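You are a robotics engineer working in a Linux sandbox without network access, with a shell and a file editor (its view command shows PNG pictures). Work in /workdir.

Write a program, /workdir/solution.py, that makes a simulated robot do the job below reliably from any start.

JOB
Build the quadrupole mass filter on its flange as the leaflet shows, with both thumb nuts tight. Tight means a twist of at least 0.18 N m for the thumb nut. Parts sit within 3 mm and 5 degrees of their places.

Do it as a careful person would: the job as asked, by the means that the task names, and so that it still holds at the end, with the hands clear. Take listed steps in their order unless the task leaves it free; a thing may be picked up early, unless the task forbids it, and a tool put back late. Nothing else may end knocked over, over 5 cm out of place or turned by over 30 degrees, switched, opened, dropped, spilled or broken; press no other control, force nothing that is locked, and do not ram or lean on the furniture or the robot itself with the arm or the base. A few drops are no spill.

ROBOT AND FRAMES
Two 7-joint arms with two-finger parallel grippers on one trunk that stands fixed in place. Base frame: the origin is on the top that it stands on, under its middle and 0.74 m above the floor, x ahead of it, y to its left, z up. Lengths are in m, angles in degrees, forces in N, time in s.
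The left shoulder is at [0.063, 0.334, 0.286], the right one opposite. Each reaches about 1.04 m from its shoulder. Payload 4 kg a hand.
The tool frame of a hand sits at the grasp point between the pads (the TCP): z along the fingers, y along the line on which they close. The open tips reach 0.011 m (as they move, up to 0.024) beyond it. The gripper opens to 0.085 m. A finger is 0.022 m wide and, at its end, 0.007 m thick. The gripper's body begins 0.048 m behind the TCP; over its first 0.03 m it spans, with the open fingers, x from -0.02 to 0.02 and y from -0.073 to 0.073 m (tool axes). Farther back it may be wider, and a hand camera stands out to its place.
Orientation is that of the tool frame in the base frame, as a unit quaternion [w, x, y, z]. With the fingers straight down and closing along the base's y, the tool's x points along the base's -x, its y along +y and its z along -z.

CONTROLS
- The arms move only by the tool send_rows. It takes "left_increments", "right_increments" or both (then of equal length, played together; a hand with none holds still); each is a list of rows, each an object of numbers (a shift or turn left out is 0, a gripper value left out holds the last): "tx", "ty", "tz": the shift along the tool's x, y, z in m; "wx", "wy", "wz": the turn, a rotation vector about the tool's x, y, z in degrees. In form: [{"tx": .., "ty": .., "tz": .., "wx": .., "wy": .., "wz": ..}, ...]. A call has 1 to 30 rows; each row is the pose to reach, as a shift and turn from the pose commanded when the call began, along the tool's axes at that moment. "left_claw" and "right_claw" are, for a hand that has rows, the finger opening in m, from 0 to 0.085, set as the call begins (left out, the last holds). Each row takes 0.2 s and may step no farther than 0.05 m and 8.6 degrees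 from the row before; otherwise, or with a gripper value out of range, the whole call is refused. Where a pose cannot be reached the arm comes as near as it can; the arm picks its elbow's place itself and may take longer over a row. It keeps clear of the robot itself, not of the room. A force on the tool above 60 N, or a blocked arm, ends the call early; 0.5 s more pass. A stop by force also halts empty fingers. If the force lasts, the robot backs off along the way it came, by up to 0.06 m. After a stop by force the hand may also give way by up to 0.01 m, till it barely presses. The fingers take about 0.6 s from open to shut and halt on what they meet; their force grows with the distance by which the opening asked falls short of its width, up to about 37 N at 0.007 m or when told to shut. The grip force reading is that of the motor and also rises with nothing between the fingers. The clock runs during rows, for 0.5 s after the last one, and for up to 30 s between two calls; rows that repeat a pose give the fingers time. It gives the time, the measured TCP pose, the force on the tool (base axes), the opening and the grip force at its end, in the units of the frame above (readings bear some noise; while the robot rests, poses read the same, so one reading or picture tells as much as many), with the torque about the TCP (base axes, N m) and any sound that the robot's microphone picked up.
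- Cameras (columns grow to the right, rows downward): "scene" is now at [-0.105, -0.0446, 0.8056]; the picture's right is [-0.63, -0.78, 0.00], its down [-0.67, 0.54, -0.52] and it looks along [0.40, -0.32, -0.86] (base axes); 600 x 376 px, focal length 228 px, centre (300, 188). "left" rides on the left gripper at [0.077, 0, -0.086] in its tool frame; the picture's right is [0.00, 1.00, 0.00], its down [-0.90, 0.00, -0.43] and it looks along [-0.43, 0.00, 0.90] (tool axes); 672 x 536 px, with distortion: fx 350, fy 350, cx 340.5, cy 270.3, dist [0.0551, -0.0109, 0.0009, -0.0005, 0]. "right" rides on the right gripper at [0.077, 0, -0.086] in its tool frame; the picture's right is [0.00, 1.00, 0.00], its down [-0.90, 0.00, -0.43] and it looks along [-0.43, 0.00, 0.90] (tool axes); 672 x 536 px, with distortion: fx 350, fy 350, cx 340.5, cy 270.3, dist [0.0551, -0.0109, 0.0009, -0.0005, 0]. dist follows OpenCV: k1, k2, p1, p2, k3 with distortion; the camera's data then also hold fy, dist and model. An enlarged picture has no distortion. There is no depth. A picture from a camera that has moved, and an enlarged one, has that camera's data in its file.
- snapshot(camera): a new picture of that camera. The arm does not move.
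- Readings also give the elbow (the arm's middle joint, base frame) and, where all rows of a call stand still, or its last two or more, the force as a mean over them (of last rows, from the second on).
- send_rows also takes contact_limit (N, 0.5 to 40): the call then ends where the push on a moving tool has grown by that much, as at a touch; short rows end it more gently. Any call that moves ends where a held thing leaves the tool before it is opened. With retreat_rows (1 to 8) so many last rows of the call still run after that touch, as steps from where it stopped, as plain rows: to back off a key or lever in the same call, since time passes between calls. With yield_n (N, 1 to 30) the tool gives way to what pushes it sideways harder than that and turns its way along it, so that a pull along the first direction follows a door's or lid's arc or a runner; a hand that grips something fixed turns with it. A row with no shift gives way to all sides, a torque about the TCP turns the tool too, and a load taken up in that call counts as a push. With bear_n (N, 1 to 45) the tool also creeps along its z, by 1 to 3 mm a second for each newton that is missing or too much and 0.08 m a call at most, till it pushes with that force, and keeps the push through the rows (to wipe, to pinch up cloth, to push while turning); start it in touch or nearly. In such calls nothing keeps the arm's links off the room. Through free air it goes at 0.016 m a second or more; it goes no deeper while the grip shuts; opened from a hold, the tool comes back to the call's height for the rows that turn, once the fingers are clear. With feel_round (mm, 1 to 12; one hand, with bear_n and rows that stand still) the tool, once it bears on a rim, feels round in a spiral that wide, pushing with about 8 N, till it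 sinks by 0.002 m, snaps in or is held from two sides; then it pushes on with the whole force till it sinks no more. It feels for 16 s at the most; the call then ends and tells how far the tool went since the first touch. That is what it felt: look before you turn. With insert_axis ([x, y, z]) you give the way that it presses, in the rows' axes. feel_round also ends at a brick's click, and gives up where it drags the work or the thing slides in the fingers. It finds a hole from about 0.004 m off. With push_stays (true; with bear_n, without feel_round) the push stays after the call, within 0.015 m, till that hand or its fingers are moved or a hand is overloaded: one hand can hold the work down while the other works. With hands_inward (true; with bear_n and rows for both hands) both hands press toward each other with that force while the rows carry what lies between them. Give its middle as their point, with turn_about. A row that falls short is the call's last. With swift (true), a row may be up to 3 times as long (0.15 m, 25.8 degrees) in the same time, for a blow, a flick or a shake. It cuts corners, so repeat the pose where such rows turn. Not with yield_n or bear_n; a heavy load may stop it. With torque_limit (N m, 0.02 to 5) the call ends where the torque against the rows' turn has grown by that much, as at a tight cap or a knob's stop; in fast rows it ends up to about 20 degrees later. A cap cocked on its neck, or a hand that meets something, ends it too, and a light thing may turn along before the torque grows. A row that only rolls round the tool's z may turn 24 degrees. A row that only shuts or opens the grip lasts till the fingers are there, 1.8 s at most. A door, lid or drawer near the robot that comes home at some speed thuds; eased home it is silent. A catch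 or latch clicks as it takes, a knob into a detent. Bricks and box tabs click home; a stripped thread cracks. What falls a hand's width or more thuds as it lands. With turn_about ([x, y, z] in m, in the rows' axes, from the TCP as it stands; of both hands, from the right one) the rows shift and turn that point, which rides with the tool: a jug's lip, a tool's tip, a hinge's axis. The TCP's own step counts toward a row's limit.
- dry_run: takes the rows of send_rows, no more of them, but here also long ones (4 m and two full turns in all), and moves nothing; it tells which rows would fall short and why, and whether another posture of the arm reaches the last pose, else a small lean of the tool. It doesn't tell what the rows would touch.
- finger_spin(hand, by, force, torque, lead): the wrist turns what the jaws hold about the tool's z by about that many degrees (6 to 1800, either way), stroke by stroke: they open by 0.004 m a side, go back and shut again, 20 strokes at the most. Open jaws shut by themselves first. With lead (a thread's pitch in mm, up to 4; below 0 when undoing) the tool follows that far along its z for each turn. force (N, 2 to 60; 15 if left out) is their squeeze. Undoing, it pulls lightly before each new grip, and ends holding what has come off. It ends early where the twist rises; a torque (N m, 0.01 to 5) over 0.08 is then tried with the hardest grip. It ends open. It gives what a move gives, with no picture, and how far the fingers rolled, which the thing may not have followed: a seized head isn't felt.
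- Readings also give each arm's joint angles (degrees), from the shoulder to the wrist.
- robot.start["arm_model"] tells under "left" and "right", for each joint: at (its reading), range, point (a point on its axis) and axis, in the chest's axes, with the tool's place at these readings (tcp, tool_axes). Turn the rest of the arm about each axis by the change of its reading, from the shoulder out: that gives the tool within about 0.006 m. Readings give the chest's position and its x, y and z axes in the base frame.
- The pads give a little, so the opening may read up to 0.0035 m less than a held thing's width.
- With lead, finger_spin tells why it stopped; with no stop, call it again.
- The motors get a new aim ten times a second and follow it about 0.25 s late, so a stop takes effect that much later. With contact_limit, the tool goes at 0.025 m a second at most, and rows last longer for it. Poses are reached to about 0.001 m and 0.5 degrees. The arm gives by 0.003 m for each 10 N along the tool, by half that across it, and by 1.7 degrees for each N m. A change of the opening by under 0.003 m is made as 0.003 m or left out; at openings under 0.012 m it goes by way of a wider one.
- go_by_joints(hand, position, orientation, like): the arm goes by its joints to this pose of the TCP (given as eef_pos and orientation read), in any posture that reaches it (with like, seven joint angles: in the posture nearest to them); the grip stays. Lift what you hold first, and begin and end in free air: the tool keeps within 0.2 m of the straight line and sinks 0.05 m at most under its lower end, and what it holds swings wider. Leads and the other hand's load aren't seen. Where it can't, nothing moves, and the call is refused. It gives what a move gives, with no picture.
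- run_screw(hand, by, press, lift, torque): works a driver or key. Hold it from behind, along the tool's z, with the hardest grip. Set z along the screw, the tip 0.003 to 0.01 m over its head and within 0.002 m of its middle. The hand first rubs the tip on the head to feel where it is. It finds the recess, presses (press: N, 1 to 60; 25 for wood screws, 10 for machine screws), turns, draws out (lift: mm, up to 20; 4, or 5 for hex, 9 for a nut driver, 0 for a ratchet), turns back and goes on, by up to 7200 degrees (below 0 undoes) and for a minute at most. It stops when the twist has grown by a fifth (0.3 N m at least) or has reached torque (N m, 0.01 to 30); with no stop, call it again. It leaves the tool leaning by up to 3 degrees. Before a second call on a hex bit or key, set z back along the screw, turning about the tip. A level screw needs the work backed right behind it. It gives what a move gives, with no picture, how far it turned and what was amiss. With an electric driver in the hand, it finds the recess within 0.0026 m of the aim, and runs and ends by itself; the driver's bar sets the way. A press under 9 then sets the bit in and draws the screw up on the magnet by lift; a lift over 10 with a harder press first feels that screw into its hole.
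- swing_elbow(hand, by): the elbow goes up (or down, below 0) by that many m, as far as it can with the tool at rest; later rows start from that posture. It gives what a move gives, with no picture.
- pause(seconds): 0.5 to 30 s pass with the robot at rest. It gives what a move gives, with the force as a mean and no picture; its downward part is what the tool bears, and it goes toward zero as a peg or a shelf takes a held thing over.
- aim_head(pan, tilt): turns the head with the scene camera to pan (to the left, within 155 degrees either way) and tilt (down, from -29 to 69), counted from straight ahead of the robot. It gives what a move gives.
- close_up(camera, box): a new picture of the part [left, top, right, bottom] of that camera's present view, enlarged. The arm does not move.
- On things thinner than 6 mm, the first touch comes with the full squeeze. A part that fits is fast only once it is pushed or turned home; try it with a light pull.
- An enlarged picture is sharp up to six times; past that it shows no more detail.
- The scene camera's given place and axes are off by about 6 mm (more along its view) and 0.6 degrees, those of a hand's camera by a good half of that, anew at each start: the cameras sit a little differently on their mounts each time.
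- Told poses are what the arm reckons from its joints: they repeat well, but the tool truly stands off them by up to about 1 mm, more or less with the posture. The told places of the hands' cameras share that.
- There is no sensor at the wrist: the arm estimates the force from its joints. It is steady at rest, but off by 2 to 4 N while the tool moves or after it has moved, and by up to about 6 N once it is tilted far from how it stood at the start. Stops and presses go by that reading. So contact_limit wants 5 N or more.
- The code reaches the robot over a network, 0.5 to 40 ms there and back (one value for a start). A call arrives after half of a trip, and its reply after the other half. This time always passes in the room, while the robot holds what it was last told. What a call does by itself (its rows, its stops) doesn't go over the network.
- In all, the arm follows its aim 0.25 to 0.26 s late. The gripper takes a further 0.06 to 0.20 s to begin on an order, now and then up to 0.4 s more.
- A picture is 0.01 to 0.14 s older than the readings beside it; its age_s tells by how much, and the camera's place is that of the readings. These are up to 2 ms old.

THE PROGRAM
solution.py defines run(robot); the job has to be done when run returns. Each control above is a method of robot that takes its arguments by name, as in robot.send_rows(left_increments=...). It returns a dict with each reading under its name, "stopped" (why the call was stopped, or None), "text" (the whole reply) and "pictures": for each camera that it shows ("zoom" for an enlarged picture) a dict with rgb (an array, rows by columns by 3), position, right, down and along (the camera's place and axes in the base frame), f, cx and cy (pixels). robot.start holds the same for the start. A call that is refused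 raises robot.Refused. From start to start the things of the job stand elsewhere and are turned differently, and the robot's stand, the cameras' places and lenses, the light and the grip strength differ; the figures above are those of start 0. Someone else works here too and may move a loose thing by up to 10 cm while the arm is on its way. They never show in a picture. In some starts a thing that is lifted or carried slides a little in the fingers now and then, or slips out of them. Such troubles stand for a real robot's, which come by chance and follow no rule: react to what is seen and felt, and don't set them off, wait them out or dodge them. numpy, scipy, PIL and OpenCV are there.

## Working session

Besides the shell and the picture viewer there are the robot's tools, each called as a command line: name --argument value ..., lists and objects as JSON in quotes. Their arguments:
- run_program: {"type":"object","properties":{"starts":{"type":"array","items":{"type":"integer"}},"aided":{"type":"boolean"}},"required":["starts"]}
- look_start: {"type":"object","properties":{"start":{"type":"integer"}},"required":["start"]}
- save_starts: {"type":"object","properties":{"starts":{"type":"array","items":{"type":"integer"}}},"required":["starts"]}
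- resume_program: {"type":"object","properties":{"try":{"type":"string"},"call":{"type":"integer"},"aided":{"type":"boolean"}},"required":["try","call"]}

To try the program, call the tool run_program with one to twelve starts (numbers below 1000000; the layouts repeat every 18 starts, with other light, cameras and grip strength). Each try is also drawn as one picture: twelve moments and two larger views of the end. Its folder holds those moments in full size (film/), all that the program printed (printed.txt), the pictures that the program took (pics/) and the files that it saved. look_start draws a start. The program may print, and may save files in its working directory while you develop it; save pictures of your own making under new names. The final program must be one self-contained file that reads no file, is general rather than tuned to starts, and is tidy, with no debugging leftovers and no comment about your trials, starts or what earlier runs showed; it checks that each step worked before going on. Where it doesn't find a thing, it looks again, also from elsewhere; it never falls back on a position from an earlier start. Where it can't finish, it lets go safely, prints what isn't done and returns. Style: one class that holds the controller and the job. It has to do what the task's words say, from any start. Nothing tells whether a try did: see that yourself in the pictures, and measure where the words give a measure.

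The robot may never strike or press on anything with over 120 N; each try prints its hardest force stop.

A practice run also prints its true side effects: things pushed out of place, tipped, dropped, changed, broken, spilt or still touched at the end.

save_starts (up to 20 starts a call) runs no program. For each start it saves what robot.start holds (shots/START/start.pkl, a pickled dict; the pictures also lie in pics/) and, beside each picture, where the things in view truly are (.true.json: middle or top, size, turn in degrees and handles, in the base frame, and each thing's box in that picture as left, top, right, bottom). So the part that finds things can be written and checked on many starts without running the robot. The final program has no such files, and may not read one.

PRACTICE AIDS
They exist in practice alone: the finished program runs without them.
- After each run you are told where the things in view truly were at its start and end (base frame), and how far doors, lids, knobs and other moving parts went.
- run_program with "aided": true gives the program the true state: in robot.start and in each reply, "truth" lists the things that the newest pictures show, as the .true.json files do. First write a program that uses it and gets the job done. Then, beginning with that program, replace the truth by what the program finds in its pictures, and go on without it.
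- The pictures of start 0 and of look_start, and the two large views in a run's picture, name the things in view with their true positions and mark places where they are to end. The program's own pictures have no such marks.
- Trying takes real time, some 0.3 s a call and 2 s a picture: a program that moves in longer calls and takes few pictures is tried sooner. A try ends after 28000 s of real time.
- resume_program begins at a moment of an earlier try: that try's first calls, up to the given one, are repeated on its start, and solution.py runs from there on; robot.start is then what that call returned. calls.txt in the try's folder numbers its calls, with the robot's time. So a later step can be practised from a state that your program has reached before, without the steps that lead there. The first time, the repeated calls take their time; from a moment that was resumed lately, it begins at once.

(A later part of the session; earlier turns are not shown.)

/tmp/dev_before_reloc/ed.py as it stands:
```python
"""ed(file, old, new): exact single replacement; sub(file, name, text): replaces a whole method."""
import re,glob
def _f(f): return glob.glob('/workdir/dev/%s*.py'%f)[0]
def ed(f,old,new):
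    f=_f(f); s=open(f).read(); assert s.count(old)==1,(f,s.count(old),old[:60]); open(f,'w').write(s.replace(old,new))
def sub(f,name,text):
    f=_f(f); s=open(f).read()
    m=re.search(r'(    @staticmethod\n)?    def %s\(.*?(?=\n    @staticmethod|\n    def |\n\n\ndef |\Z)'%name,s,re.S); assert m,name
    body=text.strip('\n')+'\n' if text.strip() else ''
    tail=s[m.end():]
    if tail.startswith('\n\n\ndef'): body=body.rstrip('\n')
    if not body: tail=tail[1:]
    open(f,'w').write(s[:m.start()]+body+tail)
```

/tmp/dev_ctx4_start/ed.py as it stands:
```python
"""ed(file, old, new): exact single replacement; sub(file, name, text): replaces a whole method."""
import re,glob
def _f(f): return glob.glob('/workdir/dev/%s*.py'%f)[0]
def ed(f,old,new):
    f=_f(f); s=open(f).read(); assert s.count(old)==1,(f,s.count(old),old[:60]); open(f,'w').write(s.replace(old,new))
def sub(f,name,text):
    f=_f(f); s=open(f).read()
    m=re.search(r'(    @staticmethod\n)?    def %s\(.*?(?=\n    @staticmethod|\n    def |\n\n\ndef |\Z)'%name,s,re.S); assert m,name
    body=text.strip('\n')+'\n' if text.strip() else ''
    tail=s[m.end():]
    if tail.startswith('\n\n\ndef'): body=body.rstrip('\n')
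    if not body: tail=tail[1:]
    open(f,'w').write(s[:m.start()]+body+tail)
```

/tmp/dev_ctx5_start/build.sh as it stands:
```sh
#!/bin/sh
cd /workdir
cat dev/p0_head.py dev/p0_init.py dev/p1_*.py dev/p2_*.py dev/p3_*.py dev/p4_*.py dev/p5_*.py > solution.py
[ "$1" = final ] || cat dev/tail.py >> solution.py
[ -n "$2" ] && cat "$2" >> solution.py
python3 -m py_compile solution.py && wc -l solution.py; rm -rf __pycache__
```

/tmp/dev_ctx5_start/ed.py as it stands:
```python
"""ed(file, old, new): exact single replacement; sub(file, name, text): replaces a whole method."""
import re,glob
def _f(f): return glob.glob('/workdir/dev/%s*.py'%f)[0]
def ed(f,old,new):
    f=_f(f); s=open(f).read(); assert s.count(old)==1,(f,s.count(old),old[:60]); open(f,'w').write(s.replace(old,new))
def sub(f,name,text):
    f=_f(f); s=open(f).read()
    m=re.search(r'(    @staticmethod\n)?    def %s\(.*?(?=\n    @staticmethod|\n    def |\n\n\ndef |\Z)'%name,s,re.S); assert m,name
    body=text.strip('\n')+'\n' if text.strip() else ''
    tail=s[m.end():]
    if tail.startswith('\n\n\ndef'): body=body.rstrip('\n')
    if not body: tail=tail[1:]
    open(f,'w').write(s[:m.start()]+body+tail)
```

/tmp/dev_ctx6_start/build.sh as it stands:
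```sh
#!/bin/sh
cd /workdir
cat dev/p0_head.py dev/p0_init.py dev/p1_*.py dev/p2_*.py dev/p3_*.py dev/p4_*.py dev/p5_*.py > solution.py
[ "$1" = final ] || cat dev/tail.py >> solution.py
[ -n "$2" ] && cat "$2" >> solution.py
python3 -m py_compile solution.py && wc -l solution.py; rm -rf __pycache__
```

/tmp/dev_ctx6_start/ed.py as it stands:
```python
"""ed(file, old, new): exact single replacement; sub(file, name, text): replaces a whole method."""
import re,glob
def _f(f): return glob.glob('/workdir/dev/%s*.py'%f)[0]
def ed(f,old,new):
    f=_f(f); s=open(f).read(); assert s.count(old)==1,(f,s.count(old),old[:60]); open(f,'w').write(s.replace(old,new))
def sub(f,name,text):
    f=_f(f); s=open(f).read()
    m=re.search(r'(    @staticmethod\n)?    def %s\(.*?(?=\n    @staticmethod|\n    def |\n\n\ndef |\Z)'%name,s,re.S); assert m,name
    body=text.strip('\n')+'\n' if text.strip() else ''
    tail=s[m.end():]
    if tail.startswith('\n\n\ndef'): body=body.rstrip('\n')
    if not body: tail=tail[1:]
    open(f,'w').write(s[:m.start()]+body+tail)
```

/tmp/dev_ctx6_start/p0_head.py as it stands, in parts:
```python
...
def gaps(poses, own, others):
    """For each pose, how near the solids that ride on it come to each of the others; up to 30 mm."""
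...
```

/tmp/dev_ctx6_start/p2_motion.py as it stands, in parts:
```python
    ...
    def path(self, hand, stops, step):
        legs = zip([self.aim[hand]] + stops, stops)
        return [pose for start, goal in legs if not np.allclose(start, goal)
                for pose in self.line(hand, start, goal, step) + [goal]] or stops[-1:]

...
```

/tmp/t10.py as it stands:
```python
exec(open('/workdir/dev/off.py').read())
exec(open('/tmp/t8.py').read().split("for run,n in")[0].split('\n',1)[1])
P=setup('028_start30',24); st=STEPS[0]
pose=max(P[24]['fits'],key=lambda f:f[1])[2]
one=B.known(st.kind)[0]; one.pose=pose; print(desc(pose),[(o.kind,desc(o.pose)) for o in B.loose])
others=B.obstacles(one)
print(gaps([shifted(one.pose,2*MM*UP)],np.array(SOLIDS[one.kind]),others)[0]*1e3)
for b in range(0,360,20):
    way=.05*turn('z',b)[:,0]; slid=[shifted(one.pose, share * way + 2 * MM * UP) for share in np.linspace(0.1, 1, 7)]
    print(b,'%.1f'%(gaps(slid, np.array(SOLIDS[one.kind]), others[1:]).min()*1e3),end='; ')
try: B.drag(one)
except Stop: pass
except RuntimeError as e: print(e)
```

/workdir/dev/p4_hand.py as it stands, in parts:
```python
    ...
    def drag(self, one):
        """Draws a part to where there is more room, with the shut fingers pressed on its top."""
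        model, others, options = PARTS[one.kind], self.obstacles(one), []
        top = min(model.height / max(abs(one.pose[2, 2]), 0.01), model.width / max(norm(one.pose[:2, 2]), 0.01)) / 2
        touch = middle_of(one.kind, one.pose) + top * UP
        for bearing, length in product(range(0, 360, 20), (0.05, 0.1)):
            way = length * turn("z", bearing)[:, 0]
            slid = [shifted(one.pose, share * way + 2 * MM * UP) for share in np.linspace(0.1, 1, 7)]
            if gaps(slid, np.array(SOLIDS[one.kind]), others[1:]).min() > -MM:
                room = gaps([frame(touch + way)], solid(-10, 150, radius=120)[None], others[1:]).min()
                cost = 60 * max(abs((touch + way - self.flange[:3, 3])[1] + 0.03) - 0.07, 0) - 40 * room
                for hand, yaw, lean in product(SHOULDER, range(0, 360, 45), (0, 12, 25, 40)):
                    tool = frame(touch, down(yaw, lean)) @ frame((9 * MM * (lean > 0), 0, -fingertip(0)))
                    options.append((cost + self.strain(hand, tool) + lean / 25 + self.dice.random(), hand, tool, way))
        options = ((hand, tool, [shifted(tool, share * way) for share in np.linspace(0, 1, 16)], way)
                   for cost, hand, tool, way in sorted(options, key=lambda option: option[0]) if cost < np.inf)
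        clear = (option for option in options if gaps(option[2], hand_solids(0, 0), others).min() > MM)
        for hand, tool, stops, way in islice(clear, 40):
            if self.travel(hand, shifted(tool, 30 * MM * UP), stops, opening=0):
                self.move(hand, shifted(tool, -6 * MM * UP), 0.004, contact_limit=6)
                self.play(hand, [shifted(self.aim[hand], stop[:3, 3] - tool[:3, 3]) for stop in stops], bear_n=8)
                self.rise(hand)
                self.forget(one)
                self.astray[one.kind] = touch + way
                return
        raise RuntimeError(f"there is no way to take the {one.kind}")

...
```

```bash
cd /workdir; cat > /tmp/e1.py <<'EOF'
import sys; sys.path.insert(0,'/workdir/dev')
from ed import *
ed('p4','''        """Draws a part to where there is more room, with the shut fingers pressed on its top."""''',
'''        """Draws a part to where there is more room, with the shut fingers pressed on its top.

        A part that is hemmed in on all sides gets only a short push, so that it comes to rest in another way.
        """''')
ed('p4','''product(range(0, 360, 20), (0.05, 0.1)):''','''product(range(0, 360, 20), (0.025, 0.05, 0.1)):''')
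ed('p4','''            if gaps(slid, np.array(SOLIDS[one.kind]), others[1:]).min() > -MM:
''','''            jam = max(0, -MM - gaps(slid, np.array(SOLIDS[one.kind]), others[1:]).min())
            if not jam or length < 0.05:
''')
ed('p4','''                cost = 60 * max(abs((touch + way - self.flange[:3, 3])[1] + 0.03) - 0.07, 0) - 40 * room
''','''                cost = 60 * max(abs((touch + way - self.flange[:3, 3])[1] + 0.03) - 0.07, 0) - 40 * room
                cost += 6 * (length < 0.05) + 300 * jam
''')
EOF
python3 /tmp/e1.py; python3 /tmp/t10.py | tail -2; python3 /tmp/t8.py 2>&1 | head -20; rm -rf runs/*/pics; df -h /workdir | tail -1
```

```text
[ 9.27 30.   30.   30.   30.   30.   30.   30.   30.   30.   30.   30.   30.    1.95 18.41  1.89  4.31 30.   30.   30.   30.   30.   30.   30.   30.   30.   30.   30.   30.    1.75 22.6  30.  ]
0 -5.5; 20 -3.8; 40 -2.7; 60 -9.8; 80 -10.1; 100 -10.2; 120 -9.9; 140 -9.5; 160 -5.9; 180 -5.8; 200 -5.9; 220 -10.6; 240 -17.6; 260 -22.2; 280 -23.6; 300 -24.7; 320 -26.9; 340 -17.4;   travel left [ 120.61 -196.59   84.69] yaw -135.0 tilt 180.0 -> [ 133.11 -174.94   54.69] yaw -135.0 tilt 180.0
026_start1 ['[ 492.79 -142.29   16.19] yaw 171.9 tilt 0.0']
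  travel right [ 492.79 -140.26   74.85] yaw -90.0 tilt 155.0 -> [ 592.79 -140.26   44.85] yaw -90.0 tilt 155.0
3.899190902709961
026_start5 ['[ 392.85 -148.05   15.77] yaw -0.3 tilt 0.1']
  travel left [ 398.93 -141.96   73.03] yaw -135.0 tilt 140.0 -> [ 498.93 -141.96   43.03] yaw -135.0 tilt 140.0
3.7753219604492188
026_start8 ['[293.51 -97.49   2.85] yaw 8.6 tilt 2.6']
  grasp right True [293.74 -96.47  25.93] yaw 8.6 tilt 177.4 [0.  0.  0.7]
  grasp right True [281.88 -98.27  26.12] yaw 8.6 tilt 177.4 [12.   0.   0.7]
  grasp right True [305.6  -94.67  25.73] yaw 8.6 tilt 177.4 [-12.    0.    0.7]
  travel left [293.53 -97.42  59.96] yaw 180.0 tilt 180.0 -> [ 268.53 -140.73   29.96] yaw 180.0 tilt 180.0
0.825934886932373
026_start8 []
[('nut', array([ 781.3 , -242.34,    8.46])), ('nut', array([ 699.81, -243.78,    8.46])), ('exit lens', array([ 492.79, -142.29,   16.19]))] [[0.78 0.1  0.14]]
[18.17 30.    1.87 26.35 30.   16.71 20.71  3.11  6.11 26.35 22.11 30.   15.75 29.32 13.48 30.   30.   30.   30.   30.   30.   30.   30.   30.   30.   30.   30.   30.   30.   30.   30.  ]
0 1.867540964772936; 40 1.8556649993912293; 80 1.857341313435552; 120 1.8614795178062815; 160 1.8718026849980953; 200 1.8737329520053247; 240 -4.925015313280803; 280 -4.920640676925369; 320 -4.9032014954156695; 
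 0 ['-13/11', '-27/4', '-10/17', '-15/11', '-13/11', '-15/11', '-8/14', '-15/11']

 12 ['-13/11', '-14/4', '-6/6', '-10/6', '-13/11', '-18/11', '-27/6', '-22/6']

/dev/vda        252G  3.4G   78G   5% /
```

```bash
cd /workdir; grep -h 'wring' runs/028_start*/dev.txt | cut -c1-260; dev/build.sh dev dev/chaos.py
```

```text
1003.6 #522 wring True -0.07/24.0 -0.07/24.0 0.09/24.0 -0.06/24.0 0.10/24.0 0.08/24.0 0.07/24.0 0.11/24.0 0.09/24.3 0.10/24.3 0.28/24.3 0.06/24.3 0.33/24.3 0.41/25.1 (0.1s)
1023.2 #539 wring True 0.06/24.3 0.05/24.3 0.18/24.0 0.04/24.3 0.14/24.3 0.11/24.3 0.36/24.3 0.42/24.8 (0.0s)
 925.2 #524 wring False 0.08/25.2 0.10/25.2 -0.02/25.2 0.13/25.2 0.19/25.2 0.07/25.2 0.00/25.2 0.03/25.2 0.02/25.2 0.06/25.2 0.12/25.2 0.16/25.2 0.16/25.2 0.02/25.2 0.05/25.2 0.09/25.2 0.08/25.2 0.12/25.2 0.07/25.2 0.04/25.2 -0.13/25.2 -0.06/25.2 -0.12/25.2 (0
1006.1 #554 wring True 0.05/24.4 0.15/24.4 0.29/24.4 0.27/24.4 0.31/24.4 0.27/24.4 0.36/24.4 0.39/24.4 0.50/24.8 0.47/25.2 (0.1s)
1033.1 #579 wring True 0.20/25.2 0.20/25.2 0.30/25.2 0.30/25.2 0.14/25.2 0.13/25.2 0.24/25.2 0.26/25.2 0.29/25.2 0.19/24.8 0.33/24.4 0.46/24.1 0.36/24.1 0.59/24.4 0.70/24.4 0.62/24.4 (0.1s)
1024.1 #546 wring True 0.06/24.0 0.08/24.0 0.15/24.0 0.20/24.0 0.16/24.0 0.21/24.0 0.25/24.0 0.23/24.0 0.29/24.0 0.33/24.0 0.36/24.5 0.34/24.5 0.27/24.5 0.42/24.5 0.69/24.5 0.27/24.8 (0.1s)
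1045.3 #566 wring True 0.15/24.8 0.15/24.8 0.34/24.5 0.30/24.0 0.45/24.0 0.28/24.5 0.35/24.5 0.35/24.5 0.53/24.5 0.24/24.5 0.36/25.3 (0.1s)
1104.9 #614 wring True 0.04/24.5 0.09/24.5 0.06/24.5 0.00/24.5 0.11/24.5 -0.03/24.5 0.06/24.5 0.12/24.5 0.15/24.5 0.12/24.5 0.32/24.8 0.12/25.2 (0.1s)
1127.7 #635 wring True -0.13/25.2 -0.11/25.2 0.01/25.2 0.15/25.2 0.12/25.2 -0.03/24.8 0.09/24.5 0.25/24.5 0.14/24.5 0.08/24.5 0.04/24.8 0.23/25.2 (0.1s)
 987.4 #517 wring True 0.12/23.9 0.12/23.9 0.23/23.9 0.21/23.9 0.10/23.9 0.06/23.9 0.14/23.9 0.14/23.9 0.20/23.9 0.46/23.9 0.26/23.9 0.20/23.9 0.22/24.5 0.36/24.5 0.57/24.5 0.55/24.5 (0.1s)
1017.6 #547 wring True 0.28/25.1 0.27/25.1 0.21/25.1 0.20/25.1 0.24/25.1 0.32/25.1 0.17/25.1 0.17/25.1 0.19/25.1 0.24/25.1 0.46/25.1 0.23/25.1 0.18/24.8 0.11/24.5 0.15/23.9 0.53/24.5 0.58/24.5 0.48/24.5 0.69/24.5 0.61/24.5 0.63/24.8 (0.1s)
1030.5 #528 wring True 0.07/25.2 0.05/25.2 0.18/25.2 0.12/25.2 -0.32/24.8 0.01/24.4 -0.02/24.0 0.35/24.4 0.21/24.4 0.40/24.4 0.51/24.4 0.48/24.8 (0.1s)
1050.0 #545 wring True -0.13/25.2 -0.14/25.2 0.40/24.8 -0.14/24.4 0.28/24.0 0.21/24.4 0.40/24.4 0.40/24.4 (0.1s)
1000.2 #517 wring True -0.17/23.9 -0.21/23.9 0.33/23.9 0.20/24.4 0.17/24.4 0.16/24.4 0.32/24.4 0.27/24.8 (0.1s)
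1020.4 #534 wring True 0.00/24.4 0.04/24.4 0.27/24.4 0.16/24.4 0.18/24.4 0.01/24.4 0.46/24.8 0.32/25.3 (0.1s)
1039.3 #533 wring True -0.22/25.1 -0.20/25.1 -0.05/25.1 0.00/25.1 -0.10/25.1 -0.16/25.1 -0.25/24.3 -0.07/24.3 -0.18/23.9 0.04/23.9 0.25/23.9 -0.02/24.3 0.33/24.3 0.13/24.3 0.32/24.3 0.34/24.3 (0.1s)
1067.0 #558 wring True -0.06/24.7 0.03/24.7 -0.09/24.7 -0.11/24.7 0.04/24.7 0.13/24.7 0.08/25.1 0.16/25.1 0.05/25.1 -0.03/25.1 -0.03/24.7 0.09/24.3 0.15/24.3 0.47/24.3 0.18/24.3 0.15/25.1 (0.1s)
1015.1 #512 wring True -0.06/25.2 -0.06/25.2 0.10/24.8 0.04/24.5 0.17/24.1 0.02/24.1 0.29/24.5 0.30/24.5 0.29/24.5 0.22/24.5 0.11/25.2 (0.1s)
1035.7 #530 wring True 0.07/25.2 0.06/25.2 0.12/25.2 -0.11/24.8 0.06/24.5 0.15/24.5 0.30/24.5 0.21/24.8 0.11/25.2 (0.1s)
1017.4 #503 wring True 0.05/24.4 0.06/24.4 0.04/24.4 0.26/24.4 0.14/24.4 0.04/24.8 0.19/25.2 (0.0s)
1041.4 #524 wring True 0.06/24.8 0.12/24.8 0.32/24.8 0.15/25.2 0.18/25.2 0.07/25.2 0.05/25.2 -0.06/24.8 0.02/23.9 0.15/24.4 0.25/24.4 0.08/24.8 (0.1s)
 944.6 #510 wring True 0.05/25.1 0.22/25.1 0.41/25.1 0.31/25.1 0.19/25.1 0.16/25.1 0.13/24.3 0.33/23.9 0.30/24.3 0.51/24.3 0.49/24.7 (0.1s)
 970.5 #534 wring True 0.27/24.7 0.23/24.7 0.26/24.7 0.35/24.7 0.44/24.7 0.52/25.1 0.41/25.1 0.38/25.1 0.25/25.1 0.22/24.7 0.18/24.3 0.53/24.3 0.62/24.3 0.35/24.7 0.51/25.1 (0.1s)
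1689 solution.py
```

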